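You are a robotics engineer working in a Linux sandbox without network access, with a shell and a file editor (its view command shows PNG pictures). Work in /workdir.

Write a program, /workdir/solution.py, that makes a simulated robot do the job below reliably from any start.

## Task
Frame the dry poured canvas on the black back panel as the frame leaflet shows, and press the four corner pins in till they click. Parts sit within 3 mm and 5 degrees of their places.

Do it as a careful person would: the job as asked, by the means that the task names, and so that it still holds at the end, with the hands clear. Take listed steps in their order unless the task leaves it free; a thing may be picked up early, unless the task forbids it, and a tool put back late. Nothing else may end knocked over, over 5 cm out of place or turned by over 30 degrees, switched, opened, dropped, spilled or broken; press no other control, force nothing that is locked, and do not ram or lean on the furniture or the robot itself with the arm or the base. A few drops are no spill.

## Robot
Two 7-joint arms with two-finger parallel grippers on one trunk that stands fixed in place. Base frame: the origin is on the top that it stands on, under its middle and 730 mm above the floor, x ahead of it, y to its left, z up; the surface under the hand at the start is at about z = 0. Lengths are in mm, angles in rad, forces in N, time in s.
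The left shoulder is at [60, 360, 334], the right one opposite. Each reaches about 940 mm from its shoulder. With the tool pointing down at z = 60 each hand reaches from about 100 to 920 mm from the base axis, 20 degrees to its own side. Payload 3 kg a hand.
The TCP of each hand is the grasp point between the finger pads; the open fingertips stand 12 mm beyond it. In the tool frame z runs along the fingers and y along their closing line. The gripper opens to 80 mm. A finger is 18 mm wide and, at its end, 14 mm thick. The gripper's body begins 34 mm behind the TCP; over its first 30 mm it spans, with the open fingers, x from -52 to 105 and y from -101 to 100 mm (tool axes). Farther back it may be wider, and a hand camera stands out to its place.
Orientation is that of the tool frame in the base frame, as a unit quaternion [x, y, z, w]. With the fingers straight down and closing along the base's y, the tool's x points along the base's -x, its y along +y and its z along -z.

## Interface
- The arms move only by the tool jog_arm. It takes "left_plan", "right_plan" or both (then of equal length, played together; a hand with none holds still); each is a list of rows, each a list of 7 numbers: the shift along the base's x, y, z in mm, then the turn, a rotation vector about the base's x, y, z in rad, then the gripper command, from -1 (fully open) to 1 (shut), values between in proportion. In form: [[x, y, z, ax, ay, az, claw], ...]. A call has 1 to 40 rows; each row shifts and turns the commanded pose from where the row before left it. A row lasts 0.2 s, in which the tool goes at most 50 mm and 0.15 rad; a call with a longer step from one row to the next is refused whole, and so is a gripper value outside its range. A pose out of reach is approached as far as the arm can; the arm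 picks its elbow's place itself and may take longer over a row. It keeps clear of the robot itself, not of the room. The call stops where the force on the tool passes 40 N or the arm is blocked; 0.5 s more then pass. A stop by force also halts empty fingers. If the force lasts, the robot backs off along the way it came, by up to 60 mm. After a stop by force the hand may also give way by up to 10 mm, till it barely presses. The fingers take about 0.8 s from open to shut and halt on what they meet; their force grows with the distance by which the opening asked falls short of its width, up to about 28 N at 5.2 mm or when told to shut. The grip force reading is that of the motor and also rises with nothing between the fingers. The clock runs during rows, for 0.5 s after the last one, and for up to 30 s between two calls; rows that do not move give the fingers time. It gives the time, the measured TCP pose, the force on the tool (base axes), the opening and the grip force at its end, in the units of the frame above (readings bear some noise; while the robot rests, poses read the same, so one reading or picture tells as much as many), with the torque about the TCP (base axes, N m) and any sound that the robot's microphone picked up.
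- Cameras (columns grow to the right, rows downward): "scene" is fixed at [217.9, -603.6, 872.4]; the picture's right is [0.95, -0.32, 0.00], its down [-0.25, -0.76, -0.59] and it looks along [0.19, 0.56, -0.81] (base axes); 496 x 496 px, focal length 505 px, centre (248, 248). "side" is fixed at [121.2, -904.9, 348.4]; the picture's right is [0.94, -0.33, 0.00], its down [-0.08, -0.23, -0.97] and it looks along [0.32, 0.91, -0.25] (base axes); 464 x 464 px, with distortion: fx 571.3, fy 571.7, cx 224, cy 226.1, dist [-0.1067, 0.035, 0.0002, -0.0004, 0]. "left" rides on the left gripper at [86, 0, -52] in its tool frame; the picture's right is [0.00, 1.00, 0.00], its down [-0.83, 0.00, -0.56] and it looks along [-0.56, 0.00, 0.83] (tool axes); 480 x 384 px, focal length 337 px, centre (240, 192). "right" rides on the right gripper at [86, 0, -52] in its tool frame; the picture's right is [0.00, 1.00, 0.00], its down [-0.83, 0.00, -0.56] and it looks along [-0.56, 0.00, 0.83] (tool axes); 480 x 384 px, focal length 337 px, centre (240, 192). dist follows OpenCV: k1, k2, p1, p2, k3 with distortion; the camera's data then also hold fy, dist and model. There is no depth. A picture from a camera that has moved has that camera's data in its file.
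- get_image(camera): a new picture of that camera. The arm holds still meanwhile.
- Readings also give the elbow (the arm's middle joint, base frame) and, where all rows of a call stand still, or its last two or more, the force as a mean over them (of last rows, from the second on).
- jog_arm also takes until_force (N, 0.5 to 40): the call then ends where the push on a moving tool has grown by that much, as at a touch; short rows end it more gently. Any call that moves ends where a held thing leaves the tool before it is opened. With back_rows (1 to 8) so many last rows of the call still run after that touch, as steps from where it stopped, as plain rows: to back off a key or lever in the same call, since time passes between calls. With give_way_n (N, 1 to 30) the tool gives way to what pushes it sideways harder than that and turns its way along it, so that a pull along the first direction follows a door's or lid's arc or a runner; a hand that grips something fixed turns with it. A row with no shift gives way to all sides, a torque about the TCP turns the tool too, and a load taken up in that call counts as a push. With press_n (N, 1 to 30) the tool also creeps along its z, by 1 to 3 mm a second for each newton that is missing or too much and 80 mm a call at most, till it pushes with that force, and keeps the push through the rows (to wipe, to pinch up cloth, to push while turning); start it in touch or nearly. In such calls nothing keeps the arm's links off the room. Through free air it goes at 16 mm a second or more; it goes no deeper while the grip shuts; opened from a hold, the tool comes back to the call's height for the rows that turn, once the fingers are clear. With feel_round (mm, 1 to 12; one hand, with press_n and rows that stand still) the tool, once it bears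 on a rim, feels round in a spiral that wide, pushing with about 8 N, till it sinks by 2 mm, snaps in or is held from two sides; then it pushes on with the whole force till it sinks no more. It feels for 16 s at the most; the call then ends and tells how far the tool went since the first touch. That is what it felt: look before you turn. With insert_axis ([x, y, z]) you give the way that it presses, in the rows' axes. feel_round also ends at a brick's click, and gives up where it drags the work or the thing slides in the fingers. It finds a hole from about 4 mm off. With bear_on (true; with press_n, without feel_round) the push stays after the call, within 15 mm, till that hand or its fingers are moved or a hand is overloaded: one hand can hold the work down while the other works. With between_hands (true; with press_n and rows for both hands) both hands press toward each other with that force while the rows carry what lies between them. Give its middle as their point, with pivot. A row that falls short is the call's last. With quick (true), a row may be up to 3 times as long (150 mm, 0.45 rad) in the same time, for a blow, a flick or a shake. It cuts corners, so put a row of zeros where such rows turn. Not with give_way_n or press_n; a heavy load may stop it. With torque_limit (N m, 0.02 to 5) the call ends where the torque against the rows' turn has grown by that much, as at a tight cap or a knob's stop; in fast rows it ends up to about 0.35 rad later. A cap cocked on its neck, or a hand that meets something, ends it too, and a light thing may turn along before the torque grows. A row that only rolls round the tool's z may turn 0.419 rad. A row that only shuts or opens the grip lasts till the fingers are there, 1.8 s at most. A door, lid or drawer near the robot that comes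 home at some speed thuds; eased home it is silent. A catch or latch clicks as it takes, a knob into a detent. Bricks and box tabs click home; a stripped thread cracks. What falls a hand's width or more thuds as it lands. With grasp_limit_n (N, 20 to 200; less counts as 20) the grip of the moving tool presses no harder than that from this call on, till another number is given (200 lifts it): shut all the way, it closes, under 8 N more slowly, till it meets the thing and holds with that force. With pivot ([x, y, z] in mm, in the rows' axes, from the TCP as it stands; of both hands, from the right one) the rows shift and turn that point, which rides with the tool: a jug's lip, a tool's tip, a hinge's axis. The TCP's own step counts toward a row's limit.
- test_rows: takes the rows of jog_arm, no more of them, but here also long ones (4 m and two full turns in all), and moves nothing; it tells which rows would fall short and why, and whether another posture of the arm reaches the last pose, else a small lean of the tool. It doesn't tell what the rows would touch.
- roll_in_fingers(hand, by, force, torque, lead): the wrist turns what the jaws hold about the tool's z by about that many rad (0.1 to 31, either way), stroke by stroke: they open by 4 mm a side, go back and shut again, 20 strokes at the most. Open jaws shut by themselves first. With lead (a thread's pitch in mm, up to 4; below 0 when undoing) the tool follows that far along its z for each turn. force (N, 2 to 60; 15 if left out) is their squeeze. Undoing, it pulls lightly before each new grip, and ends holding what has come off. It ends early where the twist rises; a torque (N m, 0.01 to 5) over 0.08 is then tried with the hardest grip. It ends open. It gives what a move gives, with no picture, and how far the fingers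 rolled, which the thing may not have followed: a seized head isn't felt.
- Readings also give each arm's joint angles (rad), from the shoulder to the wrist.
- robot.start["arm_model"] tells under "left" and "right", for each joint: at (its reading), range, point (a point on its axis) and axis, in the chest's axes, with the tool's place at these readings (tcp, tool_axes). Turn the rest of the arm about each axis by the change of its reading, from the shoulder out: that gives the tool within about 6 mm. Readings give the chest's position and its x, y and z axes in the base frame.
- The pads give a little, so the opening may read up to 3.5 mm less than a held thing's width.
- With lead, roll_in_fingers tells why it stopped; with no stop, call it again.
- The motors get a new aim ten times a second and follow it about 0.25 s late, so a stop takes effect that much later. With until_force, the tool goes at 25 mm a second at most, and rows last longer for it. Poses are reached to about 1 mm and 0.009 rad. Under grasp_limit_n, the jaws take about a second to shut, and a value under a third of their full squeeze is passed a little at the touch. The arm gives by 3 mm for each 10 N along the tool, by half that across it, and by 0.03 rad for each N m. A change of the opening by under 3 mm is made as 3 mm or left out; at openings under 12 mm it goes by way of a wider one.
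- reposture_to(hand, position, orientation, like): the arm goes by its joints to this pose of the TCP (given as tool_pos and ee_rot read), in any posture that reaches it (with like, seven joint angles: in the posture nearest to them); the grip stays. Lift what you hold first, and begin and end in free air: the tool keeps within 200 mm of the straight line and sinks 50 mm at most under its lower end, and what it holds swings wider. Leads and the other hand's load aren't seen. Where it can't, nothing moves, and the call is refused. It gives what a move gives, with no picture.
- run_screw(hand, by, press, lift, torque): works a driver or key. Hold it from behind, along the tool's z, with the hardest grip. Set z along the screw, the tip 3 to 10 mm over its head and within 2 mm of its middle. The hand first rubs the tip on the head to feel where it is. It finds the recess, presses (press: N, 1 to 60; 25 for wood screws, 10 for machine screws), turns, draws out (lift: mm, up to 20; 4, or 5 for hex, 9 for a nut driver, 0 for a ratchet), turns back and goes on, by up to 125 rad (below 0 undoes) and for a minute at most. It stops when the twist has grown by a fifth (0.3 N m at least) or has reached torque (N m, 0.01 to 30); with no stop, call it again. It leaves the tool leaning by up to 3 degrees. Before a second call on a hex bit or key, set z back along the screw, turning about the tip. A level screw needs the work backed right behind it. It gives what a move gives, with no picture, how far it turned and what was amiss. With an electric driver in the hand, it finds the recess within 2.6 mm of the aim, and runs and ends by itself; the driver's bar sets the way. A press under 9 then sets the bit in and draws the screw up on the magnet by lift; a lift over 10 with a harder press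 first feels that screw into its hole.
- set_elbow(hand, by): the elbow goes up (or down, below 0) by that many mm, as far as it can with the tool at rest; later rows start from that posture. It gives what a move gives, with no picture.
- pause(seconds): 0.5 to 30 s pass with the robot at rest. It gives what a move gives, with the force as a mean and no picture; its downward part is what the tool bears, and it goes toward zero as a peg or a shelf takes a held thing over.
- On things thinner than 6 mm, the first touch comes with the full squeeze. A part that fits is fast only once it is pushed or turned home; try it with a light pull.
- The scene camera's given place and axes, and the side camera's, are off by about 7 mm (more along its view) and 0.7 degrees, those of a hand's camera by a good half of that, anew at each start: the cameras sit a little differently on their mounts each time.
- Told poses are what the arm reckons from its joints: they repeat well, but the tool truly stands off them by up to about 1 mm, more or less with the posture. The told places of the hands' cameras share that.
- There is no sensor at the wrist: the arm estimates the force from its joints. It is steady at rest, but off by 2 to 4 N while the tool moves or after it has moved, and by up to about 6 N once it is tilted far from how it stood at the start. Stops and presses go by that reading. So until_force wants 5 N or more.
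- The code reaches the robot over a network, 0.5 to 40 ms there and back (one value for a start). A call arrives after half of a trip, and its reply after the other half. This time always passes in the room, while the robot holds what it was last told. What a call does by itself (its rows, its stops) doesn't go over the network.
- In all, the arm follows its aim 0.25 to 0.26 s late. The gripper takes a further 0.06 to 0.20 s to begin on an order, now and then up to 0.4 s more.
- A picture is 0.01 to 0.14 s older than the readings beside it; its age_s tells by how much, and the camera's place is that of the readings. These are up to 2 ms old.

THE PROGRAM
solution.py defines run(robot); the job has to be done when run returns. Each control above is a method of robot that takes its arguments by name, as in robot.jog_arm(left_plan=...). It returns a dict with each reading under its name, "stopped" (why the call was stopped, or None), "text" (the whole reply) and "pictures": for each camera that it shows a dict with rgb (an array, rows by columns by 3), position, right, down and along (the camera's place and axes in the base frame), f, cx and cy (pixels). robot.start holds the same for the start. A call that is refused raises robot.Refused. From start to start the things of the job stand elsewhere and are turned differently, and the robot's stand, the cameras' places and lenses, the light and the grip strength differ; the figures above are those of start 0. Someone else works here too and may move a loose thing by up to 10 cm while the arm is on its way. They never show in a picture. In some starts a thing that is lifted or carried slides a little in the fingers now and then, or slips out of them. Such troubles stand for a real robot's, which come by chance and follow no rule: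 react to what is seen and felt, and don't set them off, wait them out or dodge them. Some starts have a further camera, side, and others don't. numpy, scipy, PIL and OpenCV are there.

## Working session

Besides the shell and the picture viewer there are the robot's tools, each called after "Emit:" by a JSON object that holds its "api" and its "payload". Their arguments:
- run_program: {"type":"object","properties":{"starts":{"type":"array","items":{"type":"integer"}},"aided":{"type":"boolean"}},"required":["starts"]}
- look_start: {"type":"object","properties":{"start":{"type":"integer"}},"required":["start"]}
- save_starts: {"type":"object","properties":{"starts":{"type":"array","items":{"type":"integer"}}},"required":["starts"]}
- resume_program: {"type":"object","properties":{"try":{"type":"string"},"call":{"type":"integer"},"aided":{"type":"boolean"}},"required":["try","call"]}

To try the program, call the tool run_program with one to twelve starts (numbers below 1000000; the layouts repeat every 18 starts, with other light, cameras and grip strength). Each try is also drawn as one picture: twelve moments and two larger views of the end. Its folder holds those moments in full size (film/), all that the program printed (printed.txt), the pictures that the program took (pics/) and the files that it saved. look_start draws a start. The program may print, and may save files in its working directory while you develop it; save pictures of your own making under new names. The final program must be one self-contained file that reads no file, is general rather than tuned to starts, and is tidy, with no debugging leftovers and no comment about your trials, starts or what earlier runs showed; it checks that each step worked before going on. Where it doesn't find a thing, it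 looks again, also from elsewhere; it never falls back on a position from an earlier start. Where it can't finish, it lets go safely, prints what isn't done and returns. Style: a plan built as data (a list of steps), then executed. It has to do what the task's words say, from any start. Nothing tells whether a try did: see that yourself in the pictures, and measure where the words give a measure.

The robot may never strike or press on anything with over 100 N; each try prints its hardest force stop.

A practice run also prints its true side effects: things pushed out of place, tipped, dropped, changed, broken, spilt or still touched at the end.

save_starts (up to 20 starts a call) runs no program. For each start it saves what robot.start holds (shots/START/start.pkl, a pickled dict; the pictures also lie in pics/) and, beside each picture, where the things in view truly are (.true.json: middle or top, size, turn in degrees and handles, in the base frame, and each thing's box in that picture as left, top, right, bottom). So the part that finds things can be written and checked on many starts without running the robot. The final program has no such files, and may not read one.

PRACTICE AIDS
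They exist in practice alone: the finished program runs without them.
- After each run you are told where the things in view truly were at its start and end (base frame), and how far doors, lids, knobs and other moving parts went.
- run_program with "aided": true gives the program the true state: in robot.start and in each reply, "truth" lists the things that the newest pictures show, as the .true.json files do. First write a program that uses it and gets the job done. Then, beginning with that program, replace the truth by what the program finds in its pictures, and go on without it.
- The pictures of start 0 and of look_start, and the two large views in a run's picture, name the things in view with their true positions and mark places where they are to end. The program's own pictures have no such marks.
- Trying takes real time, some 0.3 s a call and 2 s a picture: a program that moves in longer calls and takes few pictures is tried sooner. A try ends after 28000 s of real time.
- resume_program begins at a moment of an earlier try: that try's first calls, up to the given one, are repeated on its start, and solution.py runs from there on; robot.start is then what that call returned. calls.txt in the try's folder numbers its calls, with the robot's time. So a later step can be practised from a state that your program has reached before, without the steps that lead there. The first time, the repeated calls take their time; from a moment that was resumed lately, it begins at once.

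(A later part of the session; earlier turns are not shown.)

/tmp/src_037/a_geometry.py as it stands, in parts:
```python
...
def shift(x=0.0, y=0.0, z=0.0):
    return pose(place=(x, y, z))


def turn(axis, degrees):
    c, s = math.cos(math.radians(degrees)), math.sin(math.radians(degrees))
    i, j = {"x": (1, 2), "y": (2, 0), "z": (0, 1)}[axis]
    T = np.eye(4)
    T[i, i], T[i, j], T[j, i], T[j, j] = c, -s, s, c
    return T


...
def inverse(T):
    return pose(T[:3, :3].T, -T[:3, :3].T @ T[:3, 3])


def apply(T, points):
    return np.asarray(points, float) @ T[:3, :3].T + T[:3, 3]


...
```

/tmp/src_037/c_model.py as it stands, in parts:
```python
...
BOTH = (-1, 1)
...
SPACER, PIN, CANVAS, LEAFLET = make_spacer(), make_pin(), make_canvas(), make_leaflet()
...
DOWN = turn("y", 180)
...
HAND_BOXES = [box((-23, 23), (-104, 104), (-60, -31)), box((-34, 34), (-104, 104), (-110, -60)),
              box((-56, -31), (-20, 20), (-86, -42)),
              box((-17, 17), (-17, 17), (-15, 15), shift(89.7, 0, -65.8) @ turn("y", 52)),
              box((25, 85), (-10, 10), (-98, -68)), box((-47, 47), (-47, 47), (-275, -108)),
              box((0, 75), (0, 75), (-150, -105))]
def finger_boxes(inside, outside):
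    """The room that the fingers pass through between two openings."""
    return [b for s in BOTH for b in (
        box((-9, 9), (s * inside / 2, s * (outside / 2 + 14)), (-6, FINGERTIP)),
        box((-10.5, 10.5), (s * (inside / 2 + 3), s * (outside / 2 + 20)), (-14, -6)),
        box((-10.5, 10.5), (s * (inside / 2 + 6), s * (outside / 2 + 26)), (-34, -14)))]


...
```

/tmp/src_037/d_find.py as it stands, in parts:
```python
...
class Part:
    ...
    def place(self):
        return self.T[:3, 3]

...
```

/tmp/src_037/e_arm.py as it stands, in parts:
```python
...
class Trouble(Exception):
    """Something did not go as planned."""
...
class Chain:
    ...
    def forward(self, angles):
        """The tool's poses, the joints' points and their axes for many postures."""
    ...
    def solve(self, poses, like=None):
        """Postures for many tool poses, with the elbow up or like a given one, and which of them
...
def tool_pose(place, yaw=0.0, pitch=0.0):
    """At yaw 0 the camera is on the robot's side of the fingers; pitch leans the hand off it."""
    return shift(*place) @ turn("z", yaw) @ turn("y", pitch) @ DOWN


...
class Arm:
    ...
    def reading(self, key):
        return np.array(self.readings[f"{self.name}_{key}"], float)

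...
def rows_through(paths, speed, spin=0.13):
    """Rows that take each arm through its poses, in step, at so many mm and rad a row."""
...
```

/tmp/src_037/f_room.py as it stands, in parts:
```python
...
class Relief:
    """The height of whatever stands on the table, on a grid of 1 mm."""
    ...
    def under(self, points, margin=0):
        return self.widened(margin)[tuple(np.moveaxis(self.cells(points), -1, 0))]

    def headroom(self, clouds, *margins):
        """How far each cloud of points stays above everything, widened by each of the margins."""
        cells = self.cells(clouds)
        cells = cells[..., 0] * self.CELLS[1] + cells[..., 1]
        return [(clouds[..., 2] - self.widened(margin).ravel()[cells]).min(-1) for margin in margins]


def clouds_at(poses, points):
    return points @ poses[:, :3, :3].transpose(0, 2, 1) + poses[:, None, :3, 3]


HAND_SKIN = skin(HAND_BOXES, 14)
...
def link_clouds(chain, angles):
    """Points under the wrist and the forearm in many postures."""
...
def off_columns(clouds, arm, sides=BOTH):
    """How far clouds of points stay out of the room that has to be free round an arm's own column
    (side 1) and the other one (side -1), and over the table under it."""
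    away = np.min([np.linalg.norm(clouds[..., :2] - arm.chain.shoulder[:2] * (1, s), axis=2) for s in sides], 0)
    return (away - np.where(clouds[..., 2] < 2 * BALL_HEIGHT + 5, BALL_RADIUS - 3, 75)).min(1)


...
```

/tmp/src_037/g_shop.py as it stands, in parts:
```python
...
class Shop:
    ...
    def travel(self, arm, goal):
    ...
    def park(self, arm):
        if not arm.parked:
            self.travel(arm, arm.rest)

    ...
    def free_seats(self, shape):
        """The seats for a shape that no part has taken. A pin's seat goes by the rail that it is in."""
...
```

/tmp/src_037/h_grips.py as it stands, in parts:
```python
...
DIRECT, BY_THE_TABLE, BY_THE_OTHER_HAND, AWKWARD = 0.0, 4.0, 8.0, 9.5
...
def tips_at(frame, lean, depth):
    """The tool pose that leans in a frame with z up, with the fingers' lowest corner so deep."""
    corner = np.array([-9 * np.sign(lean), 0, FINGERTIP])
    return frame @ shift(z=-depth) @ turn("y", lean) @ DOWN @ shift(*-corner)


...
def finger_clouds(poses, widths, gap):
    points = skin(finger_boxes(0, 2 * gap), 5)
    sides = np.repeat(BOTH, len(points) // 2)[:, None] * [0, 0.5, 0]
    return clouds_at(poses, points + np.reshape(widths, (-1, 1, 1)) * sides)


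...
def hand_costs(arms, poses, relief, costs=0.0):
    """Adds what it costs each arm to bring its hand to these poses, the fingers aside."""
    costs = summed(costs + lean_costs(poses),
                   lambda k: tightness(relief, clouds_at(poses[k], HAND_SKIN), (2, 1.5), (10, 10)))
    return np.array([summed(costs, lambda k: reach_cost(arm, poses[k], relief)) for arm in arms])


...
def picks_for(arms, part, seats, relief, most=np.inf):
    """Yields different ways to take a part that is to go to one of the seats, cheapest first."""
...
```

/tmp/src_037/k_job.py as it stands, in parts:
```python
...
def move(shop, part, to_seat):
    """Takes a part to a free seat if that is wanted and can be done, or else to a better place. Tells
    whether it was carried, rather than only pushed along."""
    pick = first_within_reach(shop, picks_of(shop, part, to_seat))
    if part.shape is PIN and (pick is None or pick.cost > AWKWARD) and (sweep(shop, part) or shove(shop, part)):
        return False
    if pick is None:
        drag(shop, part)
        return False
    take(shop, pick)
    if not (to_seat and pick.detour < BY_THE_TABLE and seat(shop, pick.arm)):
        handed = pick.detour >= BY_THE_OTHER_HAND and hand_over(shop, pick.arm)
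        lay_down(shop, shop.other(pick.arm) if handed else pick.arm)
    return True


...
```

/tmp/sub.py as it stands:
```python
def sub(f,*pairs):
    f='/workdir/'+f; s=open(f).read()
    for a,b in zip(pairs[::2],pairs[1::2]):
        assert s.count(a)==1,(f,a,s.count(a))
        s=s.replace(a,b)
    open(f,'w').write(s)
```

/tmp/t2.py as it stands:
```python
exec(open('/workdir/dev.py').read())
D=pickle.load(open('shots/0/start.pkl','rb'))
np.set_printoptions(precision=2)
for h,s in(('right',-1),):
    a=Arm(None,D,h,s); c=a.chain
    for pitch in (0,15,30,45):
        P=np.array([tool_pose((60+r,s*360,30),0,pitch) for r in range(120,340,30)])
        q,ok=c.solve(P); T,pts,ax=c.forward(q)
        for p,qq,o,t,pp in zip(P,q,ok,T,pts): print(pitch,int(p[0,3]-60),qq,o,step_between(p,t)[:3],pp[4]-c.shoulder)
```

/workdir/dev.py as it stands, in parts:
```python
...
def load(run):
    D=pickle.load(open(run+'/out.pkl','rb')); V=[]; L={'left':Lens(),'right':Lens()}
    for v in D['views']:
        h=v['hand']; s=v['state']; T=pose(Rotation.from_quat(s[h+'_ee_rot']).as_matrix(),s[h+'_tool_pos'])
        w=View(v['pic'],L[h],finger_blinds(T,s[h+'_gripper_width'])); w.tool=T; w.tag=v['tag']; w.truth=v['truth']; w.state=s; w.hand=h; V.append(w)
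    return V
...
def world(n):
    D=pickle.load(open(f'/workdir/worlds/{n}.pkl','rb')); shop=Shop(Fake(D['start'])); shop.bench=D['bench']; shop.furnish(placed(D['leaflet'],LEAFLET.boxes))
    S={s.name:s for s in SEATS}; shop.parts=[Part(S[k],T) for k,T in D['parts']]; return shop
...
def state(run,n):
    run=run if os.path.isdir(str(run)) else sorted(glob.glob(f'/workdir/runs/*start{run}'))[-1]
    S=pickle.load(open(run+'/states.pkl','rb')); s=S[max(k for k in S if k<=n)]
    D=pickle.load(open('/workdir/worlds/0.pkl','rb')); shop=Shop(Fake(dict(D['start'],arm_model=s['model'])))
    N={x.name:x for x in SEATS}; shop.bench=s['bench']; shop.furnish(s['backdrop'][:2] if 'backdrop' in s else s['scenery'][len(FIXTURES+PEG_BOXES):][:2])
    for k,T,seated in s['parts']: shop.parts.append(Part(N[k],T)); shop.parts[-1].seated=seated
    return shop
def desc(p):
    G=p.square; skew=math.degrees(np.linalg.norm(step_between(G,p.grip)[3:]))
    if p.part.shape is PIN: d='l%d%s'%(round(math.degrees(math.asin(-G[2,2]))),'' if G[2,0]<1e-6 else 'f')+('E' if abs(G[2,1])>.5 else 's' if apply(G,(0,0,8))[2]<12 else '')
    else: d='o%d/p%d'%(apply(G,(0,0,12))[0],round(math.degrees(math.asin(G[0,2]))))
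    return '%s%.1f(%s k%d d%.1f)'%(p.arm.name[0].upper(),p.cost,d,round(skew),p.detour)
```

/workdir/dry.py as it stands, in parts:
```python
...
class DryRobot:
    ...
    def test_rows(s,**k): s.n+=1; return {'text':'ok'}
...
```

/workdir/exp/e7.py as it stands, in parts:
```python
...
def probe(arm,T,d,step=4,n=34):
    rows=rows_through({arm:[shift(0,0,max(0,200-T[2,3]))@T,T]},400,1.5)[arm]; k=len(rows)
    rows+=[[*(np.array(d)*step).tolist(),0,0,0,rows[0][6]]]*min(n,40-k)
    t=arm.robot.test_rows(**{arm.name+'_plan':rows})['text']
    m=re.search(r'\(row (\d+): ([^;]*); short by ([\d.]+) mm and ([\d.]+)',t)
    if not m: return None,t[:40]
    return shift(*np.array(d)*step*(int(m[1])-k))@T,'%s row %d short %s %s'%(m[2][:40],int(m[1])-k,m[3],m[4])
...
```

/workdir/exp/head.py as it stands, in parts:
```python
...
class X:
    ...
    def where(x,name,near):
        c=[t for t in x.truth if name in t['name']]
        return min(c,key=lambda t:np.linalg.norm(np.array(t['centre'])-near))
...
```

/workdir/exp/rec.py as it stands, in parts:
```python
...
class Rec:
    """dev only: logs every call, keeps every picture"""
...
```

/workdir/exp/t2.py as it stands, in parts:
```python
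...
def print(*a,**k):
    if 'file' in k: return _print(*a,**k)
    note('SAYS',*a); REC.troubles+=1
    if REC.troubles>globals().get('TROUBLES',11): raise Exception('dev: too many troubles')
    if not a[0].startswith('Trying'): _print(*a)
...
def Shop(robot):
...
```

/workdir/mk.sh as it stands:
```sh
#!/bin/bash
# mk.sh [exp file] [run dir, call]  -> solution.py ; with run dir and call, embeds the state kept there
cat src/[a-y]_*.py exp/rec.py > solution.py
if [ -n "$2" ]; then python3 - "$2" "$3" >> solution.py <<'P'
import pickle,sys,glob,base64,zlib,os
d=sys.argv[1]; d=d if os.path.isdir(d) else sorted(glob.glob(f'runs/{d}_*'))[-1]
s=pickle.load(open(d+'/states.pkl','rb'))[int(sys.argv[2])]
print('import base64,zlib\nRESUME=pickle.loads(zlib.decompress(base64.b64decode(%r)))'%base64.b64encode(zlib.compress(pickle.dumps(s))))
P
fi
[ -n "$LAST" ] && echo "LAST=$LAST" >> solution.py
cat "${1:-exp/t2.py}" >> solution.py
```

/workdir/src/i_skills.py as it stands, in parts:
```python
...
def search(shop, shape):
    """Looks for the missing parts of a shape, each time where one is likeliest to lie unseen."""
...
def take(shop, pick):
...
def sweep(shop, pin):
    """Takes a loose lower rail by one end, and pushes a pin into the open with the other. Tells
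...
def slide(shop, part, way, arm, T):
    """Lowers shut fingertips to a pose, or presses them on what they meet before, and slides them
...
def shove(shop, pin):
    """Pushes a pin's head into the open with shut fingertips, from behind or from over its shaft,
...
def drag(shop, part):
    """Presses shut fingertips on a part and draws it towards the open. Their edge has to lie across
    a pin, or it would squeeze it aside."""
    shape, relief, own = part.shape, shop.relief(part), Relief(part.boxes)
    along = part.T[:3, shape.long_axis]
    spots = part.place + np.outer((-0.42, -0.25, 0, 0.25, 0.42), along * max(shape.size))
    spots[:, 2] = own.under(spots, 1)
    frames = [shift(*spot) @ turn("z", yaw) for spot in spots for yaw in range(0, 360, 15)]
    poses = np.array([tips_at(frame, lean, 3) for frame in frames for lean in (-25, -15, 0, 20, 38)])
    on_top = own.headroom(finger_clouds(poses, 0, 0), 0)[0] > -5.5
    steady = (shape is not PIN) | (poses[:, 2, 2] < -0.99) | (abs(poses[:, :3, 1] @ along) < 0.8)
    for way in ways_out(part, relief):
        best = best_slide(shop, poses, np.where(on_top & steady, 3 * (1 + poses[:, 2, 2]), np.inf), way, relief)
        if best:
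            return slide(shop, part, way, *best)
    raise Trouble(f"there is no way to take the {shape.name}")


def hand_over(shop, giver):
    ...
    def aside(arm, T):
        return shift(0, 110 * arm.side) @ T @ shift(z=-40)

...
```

```bash
cd /workdir && cat > /tmp/d1.py <<'EOF'
exec(open('/workdir/dev.py').read())
shop=state(377,175)
part=[p for p in shop.parts if p.shape is SPACER and not p.seated]; part=min(part,key=lambda p:p.place[0]); print(part.place)
for p in itertools.islice(picks_for(shop.arms,part,shop.free_seats(SPACER),shop.relief(part)),8):
    T=part.T@p.grip; print(desc(p),T[:3,3],T[:3,2],'ball %.0f'%np.linalg.norm(apply(T,HAND_SKIN)-(60,-360,80),axis=1).min(), 'offcol %.0f'%off_columns(apply(T,HAND_SKIN)[None],p.arm)[0])
shape, relief, own = part.shape, shop.relief(part), Relief(part.boxes)
along = part.T[:3, shape.long_axis]
spots = part.place + np.outer((-0.42, -0.25, 0, 0.25, 0.42), along * max(shape.size))
spots[:, 2] = own.under(spots, 1)
frames = [shift(*spot) @ turn("z", yaw) for spot in spots for yaw in range(0, 360, 15)]
poses = np.array([tips_at(frame, lean, 3) for frame in frames for lean in (-25, -15, 0, 20, 38)])
on_top = own.headroom(finger_clouds(poses, 0, 0), 0)[0] > -5.5
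print(on_top.sum(),len(poses))
c=hand_costs(shop.arms,poses,relief)
for a,arm in enumerate(shop.arms):
  for k in np.argsort(c[a])[:14]:
    if np.isfinite(c[a,k]):
        T=poses[k]; q=arm.chain.solve(T[None])[0]
        print(arm.name,on_top[k],'%.1f'%c[a,k],T[:3,3],'z',T[:3,2],'x',T[:3,0],'ball %.0f'%np.linalg.norm(apply(T,HAND_SKIN)-(60,-360,80),axis=1).min(),q[0])
EOF
python3 /tmp/d1.py; cat runs/0[234]*/log.txt | grep -a "would fall short" | grep -oE "\(row [0-9]+: [^;]*;" | sed -E 's/\(row [0-9]+: //' | sort | uniq -c | sort -rn | head
```

```text
[ 187.  -332.2   24.5]
L7.9(o59/p-30 k0 d0.3) [ 187.4 -267.    34.8] [-0.  -0.5 -0.9] ball 93 offcol -5
446 600
left True 2.7 [ 187.5 -295.1   48.9] z [-0.5 -0.3 -0.8] x [-0.7 -0.4  0.6] ball 114 [1.3 0.8 0.  1.7 1.  0.8 1. ]
left True 2.7 [ 187.5 -295.3   48.9] z [-0.6  0.2 -0.8] x [-0.8  0.2  0.6] ball 108 [1.2 1.  0.  1.3 0.6 1.3 0.7]
left False 3.4 [ 187.7 -270.    39.9] z [-0.6 -0.2 -0.8] x [-0.8 -0.2  0.6] ball 119 [1.2 0.8 0.  1.7 0.9 0.9 0.8]
left False 3.7 [ 187.4 -270.    36.9] z [-0. -0. -1.] x [ 0.9  0.5 -0. ] ball 99 [ 1.4  0.7  0.   1.8  0.   0.6 -1.2]
left False 3.8 [ 187.4 -270.    36.9] z [-0. -0. -1.] x [ 0.7  0.7 -0. ] ball 98 [ 1.4  0.7  0.   1.8  0.   0.6 -1. ]
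left False 4.1 [ 182.6 -272.8   38.8] z [-0.2 -0.1 -1. ] x [ 0.8  0.5 -0.3] ball 108 [ 1.4  0.7  0.   1.9  0.5  0.5 -1.7]
left False 4.3 [ 183.4 -274.    38.8] z [-0.2 -0.2 -1. ] x [ 0.7  0.7 -0.3] ball 106 [ 1.4  0.7  0.   1.9  0.5  0.5 -1.4]
left False 4.5 [ 184.6 -274.9   38.8] z [-0.1 -0.2 -1. ] x [ 0.5  0.8 -0.3] ball 104 [ 1.4  0.7  0.   1.9  0.5  0.4 -1.2]
left False 4.8 [ 181.8 -270.    38.8] z [-0.3  0.  -1. ] x [ 1.  -0.  -0.3] ball 106 [ 1.3  0.7  0.   1.8  0.4  0.7 -2.1]
left False 4.8 [ 185.9 -275.4   38.8] z [-0.1 -0.3 -1. ] x [ 0.2  0.9 -0.3] ball 100 [ 1.4  0.7  0.   2.   0.4  0.3 -0.8]
left True 4.9 [ 187.4 -269.7   39.9] z [-0.  -0.6 -0.8] x [-0.  -0.8  0.6] ball 94 [ 1.2  0.8  0.   2.1 -0.4 -0.4 -3. ]
left False 4.9 [ 182.  -271.5   38.8] z [-0.3 -0.1 -1. ] x [ 0.9  0.3 -0.3] ball 104 [ 1.3  0.7  0.   1.8  0.4  0.6 -1.9]
    597 the arm would meet the robot's body;
    124 joint 7 at its end (1 is at the shoulder);
     99 joint 2, 7 at its end (1 is at the shoulder);
     59 the arm would meet the other arm;
     16 joint 2, 4 at its end (1 is at the shoulder);
     13 the arm is stretched;
     10 joint 5, 6 at its end (1 is at the shoulder);
      5 joint 4 at its end (1 is at the shoulder);
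      3 joint 4, 7 at its end (1 is at the shoulder);
      2 joint 2, 4, 7 at its end (1 is at the shoulder);
```

```bash
cd /workdir && ls -t exp | head; ls runs/031*; ls -t /tmp/*.py | head -30; cat exp/$(ls -t exp | grep -v -E 't2|rec' | head -1) | head -50
```

```text
t2.py
rec.py
e10.py
e9.py
e8.py
e7.py
t1.py
s3.py
s2.py
s1.py
calls.txt
film
film.png
log.txt
out.pkl
pics
printed.txt
solution.py
/tmp/d1.py
/tmp/g2.py
/tmp/g1.py
/tmp/sw.py
/tmp/s2.py
/tmp/r1.py
/tmp/sv.py
/tmp/e4.py
/tmp/e3.py
/tmp/e2.py
/tmp/e1.py
/tmp/p1.py
/tmp/e.py
/tmp/l1.py
/tmp/w.py
/tmp/s3.py
/tmp/sub.py
/tmp/a.py
/tmp/vd.py
/tmp/vt.py
/tmp/cases.py
/tmp/s1.py
/tmp/c1.py
/tmp/v1.py
/tmp/a5.py
/tmp/a4.py
/tmp/a3.py
/tmp/a2.py
/tmp/a1.py
/tmp/p8.py
import re
def says(arm,T):
    t=arm.robot.test_rows(**{arm.name+'_plan':rows_through({arm:[shift(z=150)@T,T]},150,0.6)[arm]})['text']
    return 'ok' if 'fall short' not in t else 'P' if 'another posture' in t else 'x'+re.search(r'\(row \d+: ([^;]*)',t)[1].replace('the arm would meet ','')[:9].replace(' ','_')
def run(robot):
    R=Rec(robot); shop=Shop(R)
    for a in shop.arms: shop.park(a)
    c=shop.right.chain.shoulder*(1,1,0)
    def at(bearing,r,yaw,pitch,z=17): return shift(*c)@turn('z',bearing)@tool_pose((r,0,z),yaw,pitch)
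    for arm in (shop.left,shop.right):
        if arm is shop.left: arm.move(tool_pose((380,0,300),100))
        for bearing in (25,-28):
            for yaw,pitch in ((180,-10),(180,-20),(180,-28),(150,-25),(210,-25),(0,40),(40,40),(-40,40)):
                note(arm.name,bearing,yaw,pitch,[(r,says(arm,at(bearing,r,yaw,pitch))) for r in (112,124,136,150,175)])
        shop.park(arm)
    arm=shop.right
    for bearing,r,yaw,pitch in ((-28,150,180,-22),(25,150,180,-22),(0,230,0,0),(0,230,90,0)):
        T=at(bearing,r,yaw,pitch,110)
        try:
            rep=R.reposture_to(hand='right',position=T[:3,3].tolist(),orientation=Rotation.from_matrix(T[:3,:3]).as_quat().tolist())
            shop.readings.update(rep); arm.aim=arm.T
            arm.move(shift(z=-25)@arm.aim,speed=5); arm.move(shift(z=25)@arm.aim,speed=5); note('down',says(arm,at(bearing,r,yaw,pitch)))
            arm.move(shift(60,0,120)@arm.aim,speed=15)
        except (R.Refused,Trouble) as e: note('no',e)
    R.save()
```

```bash
cd /workdir && cat > exp/e11.py <<'EOF'
def samples(shop,arm,n,rng):
    out=[]; flat=Relief([])
    while len(out)<n:
        P=[]
        for _ in range(600):
            kind=rng.choice(3,p=(0.55,0.25,0.2))
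            if kind<2:
                s=-arm.side if kind==0 else arm.side
                b=math.radians(rng.uniform(-30,85)); r=rng.uniform(105,230 if kind==0 else 330)
                p=(60+r*math.cos(b),s*(360-r*math.sin(b)))
            else: p=(rng.uniform(100,220),rng.uniform(-220,220))
            a=rng.uniform(0,360)
            P.append(shift(*p,rng.choice((15,25,40,70,120)))@turn('z',a)@turn('y',55*rng.random()**0.7)@turn('z',rng.uniform(0,360))@DOWN)
        P=np.array(P); q,ok=arm.chain.solve(P)
        H=shift(60,0,120)@P; qh,okh=arm.chain.solve(H,q)
        hand=clouds_at(P,HAND_SKIN); links=link_clouds(arm.chain,q)
        ball=np.min([np.linalg.norm(hand-(60,360*s,80),axis=2).min(1) for s in BOTH],0)
        away=np.minimum(off_columns(hand,arm),off_columns(links,arm,[-1]))
        mast=np.minimum(np.linalg.norm(links[...,:2],axis=2).min(1),np.linalg.norm(hand[...,:2],axis=2).min(1))
        good=ok&okh&(hand[...,2].min(1)>3)&(ball>72)&(away>-35)&(mast>25)&((away<35)|(mast<110)|(q[:,3]>2.8))
        out+=list(zip(P[good],q[good],H[good],qh[good]))
    return out[:n]
def run(robot):
    R=Rec(robot); shop=Shop(R); rng=np.random.default_rng(1); data=[]
    for a in shop.arms: shop.park(a)
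    for arm in shop.arms:
        arm.gap=30; shop.travel(arm,tool_pose((450,-50*arm.side,400),-40*arm.side))
        for T,q,H,qh in samples(shop,arm,750,rng):
            via=arm.chain.forward(np.linspace(arm.reading('joint angles'),qh,7)[1:-1])[0]
            rows=rows_through({arm:[*via,H]},150,0.9)[arm]; aim=arm.aim; arm.aim=H
            last=rows_through({arm:[T]},24,0.6)[arm]; arm.aim=aim
            try: t=robot.test_rows(**{arm.name+'_plan':rows+last})['text']
            except robot.Refused as e: t='REFUSED '+str(e)
            data.append((arm.name,T,q,len(rows),len(last),t))
        arm.gap=80; shop.park(arm)
    pickle.dump(data,open('probe.pkl','wb'))
EOF
./mk.sh exp/e11.py
```

```text
(no output)
```

Emit:
{"api": "run_program", "payload": {"starts": [196], "aided": true}}

```text
start 196: the program ran to its end; ended at 101 s after 1515 calls; force stops 0; side effects: none; picture: runs/041_start196/film.png
truly, at the start (base frame, mm): canvas spacer middle [293.0, -232.0, 25.0], turned -90.0 degrees; canvas spacer middle [218.0, -217.0, 25.0], turned 88.0 degrees; dry poured canvas middle [413.0, -232.0, 51.0], turned -90.0 degrees; lower frame rail middle [336.0, 183.0, 29.0], turned -3.0 degrees; upper frame rail middle [375.0, 279.0, 29.0], turned 175.0 degrees; lower frame rail middle [353.0, 329.0, 29.0], turned 0.0 degrees; upper frame rail middle [443.0, 413.0, 29.0], turned -175.0 degrees; corner pin middle [496.0, -129.0, 17.0], turned 18.0 degrees; corner pin middle [287.0, -337.0, 12.0], turned -92.0 degrees; corner pin middle [229.0, 121.0, 17.0], turned 94.0 degrees; corner pin middle [509.0, 13.0, 12.0], turned -27.0 degrees; frame leaflet middle [647.0, 48.0, 133.0], turned -90.0 degrees; back panel middle [353.0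, 48.0, 21.0], turned -90.0 degrees; framing board middle [353.0, 48.0, 28.0], turned -90.0 degrees; folded purple paint shirt middle [339.0, -457.0, 31.0], turned -89.0 degrees; yellow paint shirt middle [369.0, 571.0, 36.0], its own corners (two of the hem, then the upper outer ends) [[373.0, 492.0, 5.0], [365.0, 564.0, 5.0], [467.0, 620.0, 5.0], [292.0, 516.0, 5.0]], the middle of its top edge [392.0, 655.0, 9.0], 20% lying open
truly, at the end (base frame, mm): canvas spacer middle [293.0, -232.0, 25.0], turned -90.0 degrees; canvas spacer middle [218.0, -217.0, 25.0], turned 88.0 degrees; dry poured canvas middle [413.0, -232.0, 51.0], turned -90.0 degrees; lower frame rail middle [336.0, 183.0, 29.0], turned -3.0 degrees; upper frame rail middle [375.0, 279.0, 29.0], turned 175.0 degrees; lower frame rail middle [353.0, 329.0, 29.0], turned 0.0 degrees; upper frame rail middle [443.0, 413.0, 29.0], turned -175.0 degrees; corner pin middle [496.0, -129.0, 17.0], turned 18.0 degrees; corner pin middle [287.0, -337.0, 12.0], turned -92.0 degrees; corner pin middle [229.0, 121.0, 17.0], turned 94.0 degrees; corner pin middle [509.0, 13.0, 12.0], turned -27.0 degrees
```

```bash
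cd /workdir; cat > /tmp/pr.py <<'EOF'
exec(open('/workdir/dev.py').read())
import re
D=pickle.load(open('/workdir/runs/041_start196/probe.pkl','rb')); shop=world(16); A={a.name:a for a in shop.arms}
rows=[]
for name,T,q,n,m,t in D:
    if 'fall short' not in t: v='ok' if not t.startswith('REF') else 'ref'; why=''; first=0
    else:
        r=[int(x) for x in re.findall(r'\d+',re.search(r'fall short: row ([\d, ]+)',t)[1])]; why=re.search(r'\(row \d+: ([^;]*)',t)[1]; first=r[0]-n
        v=('early' if first<=0 else 'late')+('P' if 'another posture' in t else 'x')
    rows.append((name,T,q,v,why,first,m,t))
def boxdist(P,pts,boxes):
    out=[]
    for B,h in boxes:
        l=clouds_at(np.linalg.inv(P@B),np.array(pts,float)); out.append(np.linalg.norm((abs(l)-h).clip(0),axis=2).min(1))
    return np.array(out).T
if __name__=='__main__':
    for k,n in collections.Counter((r[0],r[3],r[4][:32]) for r in rows).most_common(): print(n,k)
    print([r[-1] for r in rows if r[3]=='latex'][:2])
EOF
python3 /tmp/pr.py
```

```text
536 ('right', 'ok', '')
522 ('left', 'ok', '')
155 ('left', 'latex', "the arm would meet the robot's b")
136 ('right', 'latex', "the arm would meet the robot's b")
47 ('right', 'latex', 'the arm would meet the other arm')
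47 ('left', 'latex', 'the arm would meet the other arm')
24 ('right', 'earlyx', 'the arm would meet the other arm')
19 ('left', 'earlyx', 'the arm would meet the other arm')
4 ('right', 'earlyP', 'the arm would meet the other arm')
4 ('left', 'lateP', 'the arm would meet the other arm')
3 ('right', 'lateP', 'the arm would meet the other arm')
2 ('left', 'earlyP', 'the arm would meet the other arm')
1 ('left', 'lateP', "the arm would meet the robot's b")
["right hand would fall short: row 11, 12 (row 11: the arm would meet the robot's body; short by 17.0 mm and 0.0 rad; no clear posture reaches the last pose from here; it does with the tool turned by [0.419, 0.297, -0.087] rad about the base axes)", 'right hand would fall short: row 11, 12 (row 11: the arm would meet the other arm; short by 22.0 mm and 0.0 rad; no clear posture reaches the last pose from here; it does with the tool turned by [0.14, 0.436, -0.262] rad about the base axes)']
```

```bash
cd /workdir && cat > /tmp/pr2.py <<'EOF'
__name__='x'
exec(open('/tmp/pr.py').read())
R=[r for r in rows if not r[3].startswith('early')]
P=np.array([r[1] for r in R]); Q=np.array([r[2] for r in R]); side=np.array([A[r[0]].side for r in R]); ok=np.array([r[3]=='ok' for r in R]); body=np.array(['body' in r[4] for r in R]); other=~ok&~body
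bd=np.minimum(*[boxdist(P,[(60,360*s,80)],HAND_BOXES+finger_boxes(30,30)) for s in BOTH])
pts=np.zeros((len(R),7,3)); axes=pts.copy(); away=np.zeros(len(R)); awayl=away.copy(); mast=away.copy()
for a in A.values():
    k=side==a.side; _,pts[k],axes[k]=a.chain.forward(Q[k]); L=link_clouds(a.chain,Q[k])
    away[k]=off_columns(clouds_at(P[k],HAND_SKIN[::3]),a); awayl[k]=off_columns(L,a,[-1]); mast[k]=np.linalg.norm(L[...,:2],axis=2).min(1)
def table(name,x,edges,mask=True):
    print(name)
    for lo,hi in zip(edges,edges[1:]):
        k=(x>=lo)&(x<hi)&mask; print('  %4d..%4d ok %3d body %3d other %3d'%(lo,hi,(ok&k).sum(),(body&k).sum(),(other&k).sum()))
if len(sys.argv)<2:
    table('ball',bd.min(1),[60,80,85,90,93,96,99,102,105,110,120,140,999])
    table('away',away,[-50,-20,-10,-5,0,5,10,20,40,999])
    table('away links',awayl,[-50,-20,-10,-5,0,5,10,20,30,40,60,999],bd.min(1)>105)
    table('mast',mast,[0,40,50,60,70,80,90,100,120,999],(bd.min(1)>105)&(awayl>30))
    for b in range(7): table('box %d'%b,bd[:,b],[60,85,90,95,100,105,110],bd.argmin(1)==b)
EOF
python3 /tmp/pr2.py
```

```text
ball
    60..  80 ok   0 body  74 other   2
    80..  85 ok   4 body  52 other   7
    85..  90 ok   3 body  57 other  11
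    90..  93 ok   3 body  28 other   3
    93..  96 ok  13 body  20 other   7
    96..  99 ok  15 body  24 other   7
    99.. 102 ok  25 body  14 other   7
   102.. 105 ok  26 body   5 other   4
   105.. 110 ok  51 body  14 other  14
   110.. 120 ok 125 body   4 other  20
   120.. 140 ok 206 body   0 other  12
   140.. 999 ok 587 body   0 other   7
away
   -50.. -20 ok   4 body 101 other  37
   -20.. -10 ok  15 body 114 other  26
   -10..  -5 ok  14 body  39 other  13
    -5..   0 ok  35 body  21 other   7
     0..   5 ok  59 body   5 other   7
     5..  10 ok  59 body  11 other   1
    10..  20 ok 135 body   1 other   4
    20..  40 ok 195 body   0 other   5
    40.. 999 ok 542 body   0 other   1
away links
   -50.. -20 ok   3 body   1 other   6
   -20.. -10 ok  11 body   1 other   4
   -10..  -5 ok   4 body   0 other   0
    -5..   0 ok   8 body   1 other   2
     0..   5 ok   7 body   0 other   5
     5..  10 ok   7 body   1 other   4
    10..  20 ok  27 body   1 other   2
    20..  30 ok  28 body   1 other   2
    30..  40 ok  22 body   2 other   1
    40..  60 ok  74 body   5 other   8
    60.. 999 ok 778 body   5 other  19
mast
     0..  40 ok  75 body   0 other   4
    40..  50 ok  50 body   0 other   5
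    50..  60 ok  65 body   0 other   7
    60..  70 ok  77 body   1 other   2
    70..  80 ok  74 body   1 other   4
    80..  90 ok  67 body   1 other   3
    90.. 100 ok  72 body   2 other   1
   100.. 120 ok 146 body   6 other   2
   120.. 999 ok 248 body   1 other   0
box 0
    60..  85 ok   0 body  40 other   3
    85..  90 ok   0 body  22 other   1
    90..  95 ok   5 body  13 other   1
    95.. 100 ok   6 body  10 other   4
   100.. 105 ok  11 body   3 other   2
   105.. 110 ok  21 body   5 other   4
box 1
    60..  85 ok   3 body  46 other   4
    85..  90 ok   3 body  15 other   7
    90..  95 ok   4 body  12 other   5
    95.. 100 ok  19 body   4 other   1
   100.. 105 ok  19 body   1 other   3
   105.. 110 ok  13 body   0 other   4
box 2
    60..  85 ok   0 body  20 other   1
    85..  90 ok   0 body   2 other   0
    90..  95 ok   0 body   5 other   1
    95.. 100 ok   2 body   2 other   0
   100.. 105 ok   5 body   1 other   3
   105.. 110 ok   9 body   1 other   1
box 3
    60..  85 ok   0 body  18 other   0
    85..  90 ok   0 body  14 other   0
    90..  95 ok   0 body  11 other   1
    95.. 100 ok   2 body  10 other   2
   100.. 105 ok   6 body   3 other   2
   105.. 110 ok   6 body   6 other   2
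box 4
    60..  85 ok   0 body   0 other   0
    85..  90 ok   0 body   0 other   0
    90..  95 ok   0 body   0 other   0
    95.. 100 ok   0 body   0 other   0
   100.. 105 ok   0 body   0 other   0
   105.. 110 ok   0 body   0 other   0
box 5
    60..  85 ok   0 body   1 other   0
    85..  90 ok   0 body   0 other   1
    90..  95 ok   0 body   0 other   0
    95.. 100 ok   0 body   0 other   0
   100.. 105 ok   0 body   0 other   0
   105.. 110 ok   0 body   1 other   0
box 6
    60..  85 ok   1 body   1 other   0
    85..  90 ok   0 body   1 other   2
    90..  95 ok   2 body   0 other   0
    95.. 100 ok   0 body   0 other   1
   100.. 105 ok   0 body   0 other   0
   105.. 110 ok   0 body   0 other   0
```

```bash
cd /workdir && cat > /tmp/pr3.py <<'EOF'
import sys; sys.argv=['x','y']
exec(open('/tmp/pr2.py').read())
from scipy.optimize import minimize
s=np.sign(P[:,1,3]); Pi=np.linalg.inv(P)
def hb(c,boxes=HAND_BOXES):
    C=np.c_[np.full(len(P),c[0]),s*c[1],np.full(len(P),c[2])]; l=np.einsum('nij,nj->ni',Pi[:,:3,:3],C)+Pi[:,:3,3]
    return np.array([np.linalg.norm((abs(apply(inverse(B),l))-h).clip(0),axis=1) for B,h in boxes]).T
m=ok|body
def loss(p):
    d=(hb(p[:3])-np.r_[p[3:7],p[3],p[3],p[7]]).min(1)[m]; return np.logaddexp(0,-np.where(ok[m],1,-1)*d/2).sum()
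r=minimize(loss,[60,360,80,100,95,100,105,100],method='Powell'); p=r.x; print(p,r.fun)
d=(hb(p[:3])-np.r_[p[3:7],p[3],p[3],p[7]]).min(1)
table('fit',d,[-50,-10,-6,-3,0,3,6,10,20,999])
free=(d>3)&~body
for z in (130,160,190,220,250,290,334): 
    x=hb((60,360,z)).min(1); print(z,'ok min',np.sort(x[ok&free])[:6].round(),'other',np.percentile(x[other&free],[10,30,50,70,90]).round())
def seg(a,b,z0=140,z1=400):
    c=a[:,None]+(b-a)[:,None]*np.linspace(0,1,12)[None,:,None]; return np.sqrt((c[...,0]-60)**2+(c[...,1]-s[:,None]*360)**2+(c[...,2]-c[...,2].clip(z0,z1))**2).min(1)
hx=np.min([hb((60,360,z)).min(1) for z in range(170,340,20)],0); wx=seg(pts[:,4],pts[:,6]); fx=seg(pts[:,3],pts[:,4]); tx=seg(pts[:,6],P[:,:3,3]-P[:,:3,2]*100)
for k in np.flatnonzero(other&free): print(R[k][0],R[k][3],R[k][5],R[k][6],P[k,:3,3].round(),'hand %.0f wrist %.0f fore %.0f flange %.0f'%(hx[k],wx[k],fx[k],tx[k]),'awayl %.0f away %.0f'%(awayl[k],away[k]),re.search('short by [\d.]+',R[k][7])[0][9:])
o=ok&(s!=side)
for n,x in (('hand',hx),('wrist',wx),('fore',fx),('flange',tx)): print(n,np.sort(x[o])[:14].round())
EOF
python3 /tmp/pr3.py 2>&1 | cut -c1-140 | head -90
```

```text
/tmp/pr3.py:20: SyntaxWarning: invalid escape sequence '\d'
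  for k in np.flatnonzero(other&free): print(R[k][0],R[k][3],R[k][5],R[k][6],P[k,:3,3].round(),'hand %.0f wrist %.0f fore %.0f flange %.0f'%
[ 64.8 355.1 107.   93.2  82.   91.9  96.4  66.8] 199.24290032630074
fit
   -50.. -10 ok   3 body 165 other  22
   -10..  -6 ok   1 body  47 other  13
    -6..  -3 ok   6 body  36 other  10
    -3..   0 ok  19 body  15 other   7
     0..   3 ok  17 body  14 other   9
     3..   6 ok  38 body   5 other   4
     6..  10 ok  52 body   1 other  10
    10..  20 ok 129 body   5 other  12
    20.. 999 ok 793 body   4 other  14
130 ok min [77. 79. 82. 83. 86. 88.] other [ 85.  96. 103. 112. 130.]
160 ok min [66. 70. 72. 76. 77. 79.] other [ 77.  89.  99. 106. 122.]
190 ok min [56. 62. 67. 70. 75. 76.] other [ 69.  87.  94. 104. 123.]
220 ok min [56. 63. 65. 65. 67. 75.] other [ 73.  82.  95. 107. 123.]
250 ok min [60. 61. 62. 69. 72. 75.] other [ 68.  81.  96. 110. 123.]
290 ok min [71. 74. 74. 75. 77. 77.] other [ 61.  84.  96. 115. 126.]
334 ok min [66. 77. 77. 87. 88. 88.] other [ 69.  91. 108. 119. 135.]
right latex 4 6 [224. 236.  70.] hand 51 wrist 169 fore 183 flange 169 awayl 30 away -16 8.0
right latex 5 6 [214. 302.  70.] hand 105 wrist 163 fore 165 flange 163 awayl -22 away 7 8.0
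right latex 4 6 [154. 160.  70.] hand 89 wrist 173 fore 173 flange 174 awayl 0 away -4 7.0
right latex 3 6 [181. 189. 120.] hand 71 wrist 173 fore 213 flange 173 awayl 76 away -9 18.0
right latex 1 6 [160. 151.  25.] hand 92 wrist 198 fore 243 flange 198 awayl 113 away -6 10.0
right lateP 6 6 [243. 394. 120.] hand 129 wrist 190 fore 191 flange 200 awayl 2 away 39 10.0
right latex 1 6 [106. 119.  70.] hand 49 wrist 184 fore 184 flange 185 awayl 38 away -26 21.0
right latex 5 6 [168. 210.  70.] hand 121 wrist 178 fore 260 flange 178 awayl 127 away 23 24.0
right latex 5 6 [105. 142.  70.] hand 67 wrist 182 fore 208 flange 182 awayl 49 away -1 10.0
right latex 5 6 [176. 167.  70.] hand 118 wrist 204 fore 270 flange 204 awayl 138 away 46 11.0
right latex 6 6 [190. 364. 120.] hand 76 wrist 171 fore 191 flange 171 awayl 7 away 5 15.0
right latex 6 6 [198. 299. 120.] hand 70 wrist 142 fore 188 flange 142 awayl 29 away -7 8.0
right latex 4 6 [269. 279.  70.] hand 119 wrist 196 fore 196 flange 207 awayl 8 away 22 20.0
right latex 2 6 [242. 344. 120.] hand 74 wrist 152 fore 160 flange 157 awayl -12 away -10 11.0
right latex 4 6 [217. 205.  70.] hand 79 wrist 172 fore 172 flange 184 awayl -16 away -21 11.0
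right latex 2 6 [217. 230.  70.] hand 89 wrist 174 fore 238 flange 174 awayl 101 away 16 20.0
right latex 4 6 [236. 254. 120.] hand 88 wrist 197 fore 222 flange 197 awayl 46 away 5 14.0
right latex 5 6 [244. 286. 120.] hand 66 wrist 173 fore 240 flange 173 awayl 107 away -9 11.0
right latex 3 6 [223. 220.  25.] hand 66 wrist 183 fore 227 flange 183 awayl 85 away -23 10.0
right latex 3 6 [255. 406.  70.] hand 92 wrist 153 fore 153 flange 184 awayl -32 away 3 22.0
right latex 4 6 [176. 262. 120.] hand 92 wrist 153 fore 248 flange 153 awayl 116 away -5 13.0
right latex 6 6 [232. 407.  15.] hand 104 wrist 158 fore 158 flange 180 awayl -30 away -3 11.0
right lateP 6 6 [221. 250. 120.] hand 101 wrist 212 fore 247 flange 212 awayl 62 away 34 6.0
left latex 5 6 [ 152. -306.  120.] hand 72 wrist 174 fore 217 flange 174 awayl 44 away -1 15.0
left latex 6 6 [ 276. -414.   40.] hand 81 wrist 167 fore 167 flange 194 awayl -15 away -17 21.0
left latex 6 6 [ 201. -402.  120.] hand 100 wrist 165 fore 170 flange 171 awayl -17 away 18 11.0
left latex 4 6 [ 204. -271.  120.] hand 50 wrist 146 fore 194 flange 146 awayl 46 away -27 17.0
left latex 6 6 [ 256. -314.  120.] hand 102 wrist 180 fore 180 flange 194 awayl -5 away 4 22.0
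left latex 5 6 [ 260. -353.  120.] hand 93 wrist 172 fore 172 flange 190 awayl -11 away -3 22.0
left latex 6 6 [ 267. -362.  120.] hand 77 wrist 174 fore 182 flange 180 awayl 4 away 2 8.0
left latex 2 6 [ 133. -132.   70.] hand 54 wrist 191 fore 209 flange 191 awayl 63 away -10 10.0
left latex 2 6 [176. -45. 120.] hand 88 wrist 219 fore 219 flange 256 awayl 84 away 15 18.0
left latex 6 6 [ 210. -413.  120.] hand 49 wrist 140 fore 161 flange 148 awayl -19 away -22 6.0
left lateP 3 6 [  82. -161.   15.] hand 88 wrist 179 fore 226 flange 179 awayl 75 away 4 6.0
left latex 2 6 [ 255. -296.   70.] hand 59 wrist 164 fore 212 flange 164 awayl 80 away -12 10.0
left latex 3 6 [ 274. -353.  120.] hand 97 wrist 154 fore 154 flange 188 awayl -26 away 16 22.0
left latex 4 6 [ 199. -395.  120.] hand 87 wrist 143 fore 155 flange 149 awayl -34 away -7 22.0
left lateP 1 6 [ 235. -327.  120.] hand 68 wrist 170 fore 208 flange 170 awayl 37 away -9 4.0
left latex 1 6 [ 150. -180.  120.] hand 61 wrist 165 fore 211 flange 165 awayl 79 away -16 22.0
left latex 6 6 [ 141. -193.  120.] hand 125 wrist 183 fore 259 flange 183 awayl 110 away 29 11.0
hand [54. 59. 60. 61. 61. 62. 62. 63. 65. 66. 67. 69. 70. 72.]
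wrist [148. 150. 152. 153. 154. 154. 155. 155. 157. 157. 157. 158. 159. 159.]
fore [161. 164. 166. 167. 167. 167. 168. 169. 171. 171. 172. 173. 173. 174.]
flange [148. 151. 152. 154. 154. 155. 157. 157. 158. 159. 160. 161. 161. 162.]
```

```bash
cd /workdir && python3 - <<'EOF'
exec(open('/tmp/sub.py').read())
sub('src/i_skills.py','''    """Presses shut fingertips on a part and draws it towards the open. Their edge has to lie across
    a pin, or it would squeeze it aside."""''','''    """Presses shut fingertips on a part and draws it towards the open. Their edge has to lie across
    a pin, or it would squeeze it aside. Tells whether there was a way to do that."""''',
"(-0.42, -0.25, 0, 0.25, 0.42)","(-0.45, -0.25, 0, 0.25, 0.45)",
'''            return slide(shop, part, way, *best)
    raise Trouble(f"there is no way to take the {shape.name}")
''','''            slide(shop, part, way, *best)
            return True
    return False
''')
sub('src/k_job.py','''    if part.shape is PIN and (pick is None or pick.cost > AWKWARD) and (sweep(shop, part) or shove(shop, part)):
        return False
    if pick is None:
        drag(shop, part)
        return False
    take(shop, pick)
''','''    if any(pick is None or pick.cost - pick.detour > bearable for bearable in ()):
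        pass
    effort = pick.cost - pick.detour if pick else np.inf
    if any(effort > bearable and push(shop, part) for push, bearable in PUSHES[part.shape is PIN]):
        return False
    if pick is None:
        raise Trouble(f"there is no way to take the {part.shape.name}")
    take(shop, pick)
'''.replace('''    if any(pick is None or pick.cost - pick.detour > bearable for bearable in ()):
        pass
''','').replace("for push, bearable in PUSHES[part.shape is PIN]","for push, bearable in pushing").replace("    effort =","    pushing = [(sweep, 5.5), (shove, 5.5), (drag, 20)] if part.shape is PIN else [(drag, 8.5)]\n    effort ="))
EOF
sed -n 16,36p src/k_job.py; ./lq.sh 367 165 200 | grep -E '#|stopped|REFUSED' | cut -c1-160;  ./lq.sh 360 350 385 | cut -c1-160
```

```text
def move(shop, part, to_seat):
    """Takes a part to a free seat if that is wanted and can be done, or else to a better place. Tells
    whether it was carried, rather than only pushed along."""
    pick = first_within_reach(shop, picks_of(shop, part, to_seat))
    pushing = [(sweep, 5.5), (shove, 5.5), (drag, 20)] if part.shape is PIN else [(drag, 8.5)]
    effort = pick.cost - pick.detour if pick else np.inf
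    if any(effort > bearable and push(shop, part) for push, bearable in pushing):
        return False
    if pick is None:
        raise Trouble(f"there is no way to take the {part.shape.name}")
    take(shop, pick)
    if not (to_seat and pick.detour < BY_THE_TABLE and seat(shop, pick.arm)):
        handed = pick.detour >= BY_THE_OTHER_HAND and hand_over(shop, pick.arm)
        lay_down(shop, shop.other(pick.arm) if handed else pick.arm)
    return True


def sits(shop, part):
    """Whether a part lies flat in a seat. A bar that is down so far can only be on its pegs."""
[165] # last_look spacer 0.62 [-0.1 -0.2 -0. 0. 0. 0. ] te[-1.1 1.3 0.9] tilt 0
[171] # look_at_load spacer 0.64 [-0.3 -1.1 -0.2 0.7 0.8 -0.2] te[-1.5 1.8 1.2] tilt 10
[177] # look_at_load spacer 0.43 [ 0. 0.8 -0.5 -0.2 0.8 0.2] te[ 0.6 -0.6 1.1] tilt 1
[177] # NO LANDING
[179] # look_at_load spacer 0.62 [ 0.2 -0. 0.3 -0.1 -0.6 -0.1] te[-0.2 -0.3 1.6] tilt 1
[179] # NO LANDING
[185] # look_at_load spacer 0.67 [-0. -1. 0.3 0. -0.2 -0. ] te[0.3 1.1 0.8] tilt 1
[189] # LAID [ 60.2 175. 23.9]
[350] # inspect lower rail 0.93 [-0.5 0.3 -0.7 0.4 0.4 -0. ] te[ 0. -0.5 0.2] tilt 0 at [-78.6 127.3 28.8] misfit 254.1
[351] # PICK lower rail [-78.6 127.3 28.8] R1.2(o27/p10 k0 d0.3)
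[352] jog take/set_gap R3 p(289.0 -8.2 152.5) F(-0.4 1.0 -3.4) w35.8 q(0.9 -0.1 0.1 2.7 0.6 0.3 -1.3) 
[353] rep take/pass_to/swing R0 p(292.2 38.7 133.8) F(-1.6 0.1 -3.2) w35.8 q(0.9 0.1 0.1 2.6 0.1 0.4 0.1) 
[354] rep take/pass_to/swing R0 p(299.8 74.6 104.5) F(0.1 -1.4 -2.5) w35.8 q(1.1 0.3 -0.0 2.4 -0.4 0.4 1.5) 
[355] jog take/pass_to R1 p(299.5 73.9 104.3) F(0.2 -1.6 -1.8) w35.8 q(1.1 0.3 -0.0 2.4 -0.4 0.4 1.5) 
[356] jog take/pass_to R1 p(299.8 73.9 79.0) F(-0.9 -0.5 -1.3) w35.8 q(1.1 0.3 -0.0 2.4 -0.5 0.3 1.5) 
[357] # last_look lower rail 0.85 [-0.3 -0. -0. -0. 0. -0.1] te[ 0.3 -0.5 0.2] tilt 0
[358] jog take R2 p(299.7 74.4 62.9) F(0.1 -0.9 -0.4) w35.8 q(1.1 0.4 -0.1 2.4 -0.5 0.3 1.6) 
[359] jog take/touch {'until_force': 8} R4 p(299.2 74.3 51.7) F(0.4 0.1 -1.3) w35.8 q(1.1 0.4 -0.1 2.4 -0.5 0.3 1.6) 
[360] jog take/set_gap R3 p(299.2 74.4 52.0) F(0.9 0.0 -1.1) w19.9 q(1.1 0.4 -0.1 2.4 -0.5 0.3 1.6) 
[361] jog take/touch {'until_force': 18} R4 p(299.2 74.1 64.1) F(-1.0 -0.1 -3.1) w19.9 q(1.1 0.4 -0.1 2.4 -0.5 0.3 1.6) 
[362] jog take R4 p(299.6 74.3 88.6) F(0.5 -1.5 -2.1) w19.9 q(1.1 0.3 -0.0 2.4 -0.5 0.4 1.5) 
[363] # look_at_load lower rail 0.47 [-0.3 0.3 0. -0.4 0.6 0.4] te[ 1.1 -0.8 0.4] tilt 0
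[364] # SAYS Trying again: the right arm has no clear way.
[365] jog recover R4 p(299.2 74.7 108.8) F(0.7 1.0 -2.7) w19.9 q(1.1 0.2 -0.0 2.4 -0.4 0.4 1.5) 
[366] test recover/lay_down/within_reach/reaches/verdict right hand would fall short: row 5, 6 (row 5: the arm would meet the robot's body; short by 41.0 mm and
[367] rep recover/lay_down/set_down/pass_to/swing R0 p(357.9 -250.5 151.8) F(0.0 -1.2 -3.4) w19.9 q(0.4 -0.3 -0.0 2.9 0.1 0.7 -2.9) 
[368] jog recover/lay_down/set_down/pass_to R1 p(357.7 -251.3 152.6) F(0.2 -0.9 -3.7) w19.9 q(0.4 -0.3 -0.0 2.9 0.1 0.7 -2.9) 
[369] rep recover/lay_down/set_down/pass_to/swing R0 p(358.0 -250.6 71.9) F(-2.0 -0.8 -2.7) w19.9 q(0.4 0.1 -0.0 2.9 0.1 0.4 -2.9) 
[370] jog recover/lay_down/set_down/pass_to R1 p(358.1 -250.9 72.4) F(-1.8 -1.0 -3.3) w19.9 q(0.4 0.0 -0.0 2.9 0.1 0.4 -2.9) 
[371] # look_at_load lower rail 0.46 [ 0.3 -0.7 0.2 0.8 -0.4 0. ] te[-0.4 -0.3 0.6] tilt 1
[372] jog recover/lay_down/set_down R3 p(357.9 -252.3 57.7) F(-1.3 0.1 -1.8) w19.9 q(0.4 0.1 -0.0 2.9 0.2 0.4 -3.0) 
[373] jog recover/lay_down/set_down/touch {'until_force': 6} R4 p(358.0 -252.3 51.9) F(-1.3 -0.5 1.7) w19.9 q(0.4 0.1 -0.0 2.9 0.2 0.3 -3.0) 
[374] jog recover/lay_down/set_down/let_go/set_gap R3 p(358.0 -252.2 51.1) F(-0.1 -1.1 -1.2) w27.7 q(0.4 0.1 -0.0 2.9 0.2 0.3 -3.0) 
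[375] jog recover/lay_down/set_down/let_go R5 p(357.4 -252.6 88.0) F(1.0 0.5 -1.5) w27.7 q(0.4 -0.0 -0.0 2.9 0.2 0.5 -2.9) 
[375] # LAID [ 29.9 -200.2 29.1]
[377] rep insp/pass_to/swing R0 p(454.0 -22.6 121.9) F(1.0 -0.5 -1.2) w27.7 q(0.6 0.3 0.0 2.2 0.2 0.8 -2.6) 
[378] rep insp/pass_to/swing R0 p(386.3 228.1 152.5) F(0.1 0.0 -2.4) w27.7 q(1.0 0.7 0.1 1.6 0.2 1.1 -2.2) 
[379] jog insp/pass_to R1 p(386.2 228.1 152.2) F(0.1 -0.8 -1.7) w80.1 q(1.0 0.7 0.1 1.6 0.2 1.1 -2.2) 
[382] rep insp/pass_to/swing R0 p(343.6 154.3 152.4) F(0.2 0.3 -1.5) w80.1 q(1.1 0.3 -0.0 2.2 0.5 0.6 -1.4) 
[383] jog insp/pass_to R1 p(343.7 154.2 152.2) F(0.6 0.4 -2.2) w80.1 q(1.1 0.3 -0.0 2.2 0.4 0.6 -1.4) 
[384] # inspect lower rail 0.88 [ 0.3 -0.3 -0.2 -0.2 -0.2 -0.1] te[ 0.2 -0.5 0.1] tilt 0 at [-51.3 280.3 28.9] misfit 380.8
[385] # PICK lower rail [-51.3 280.3 28.9] R1.6(o-24/p0 k0 d0.5)
```

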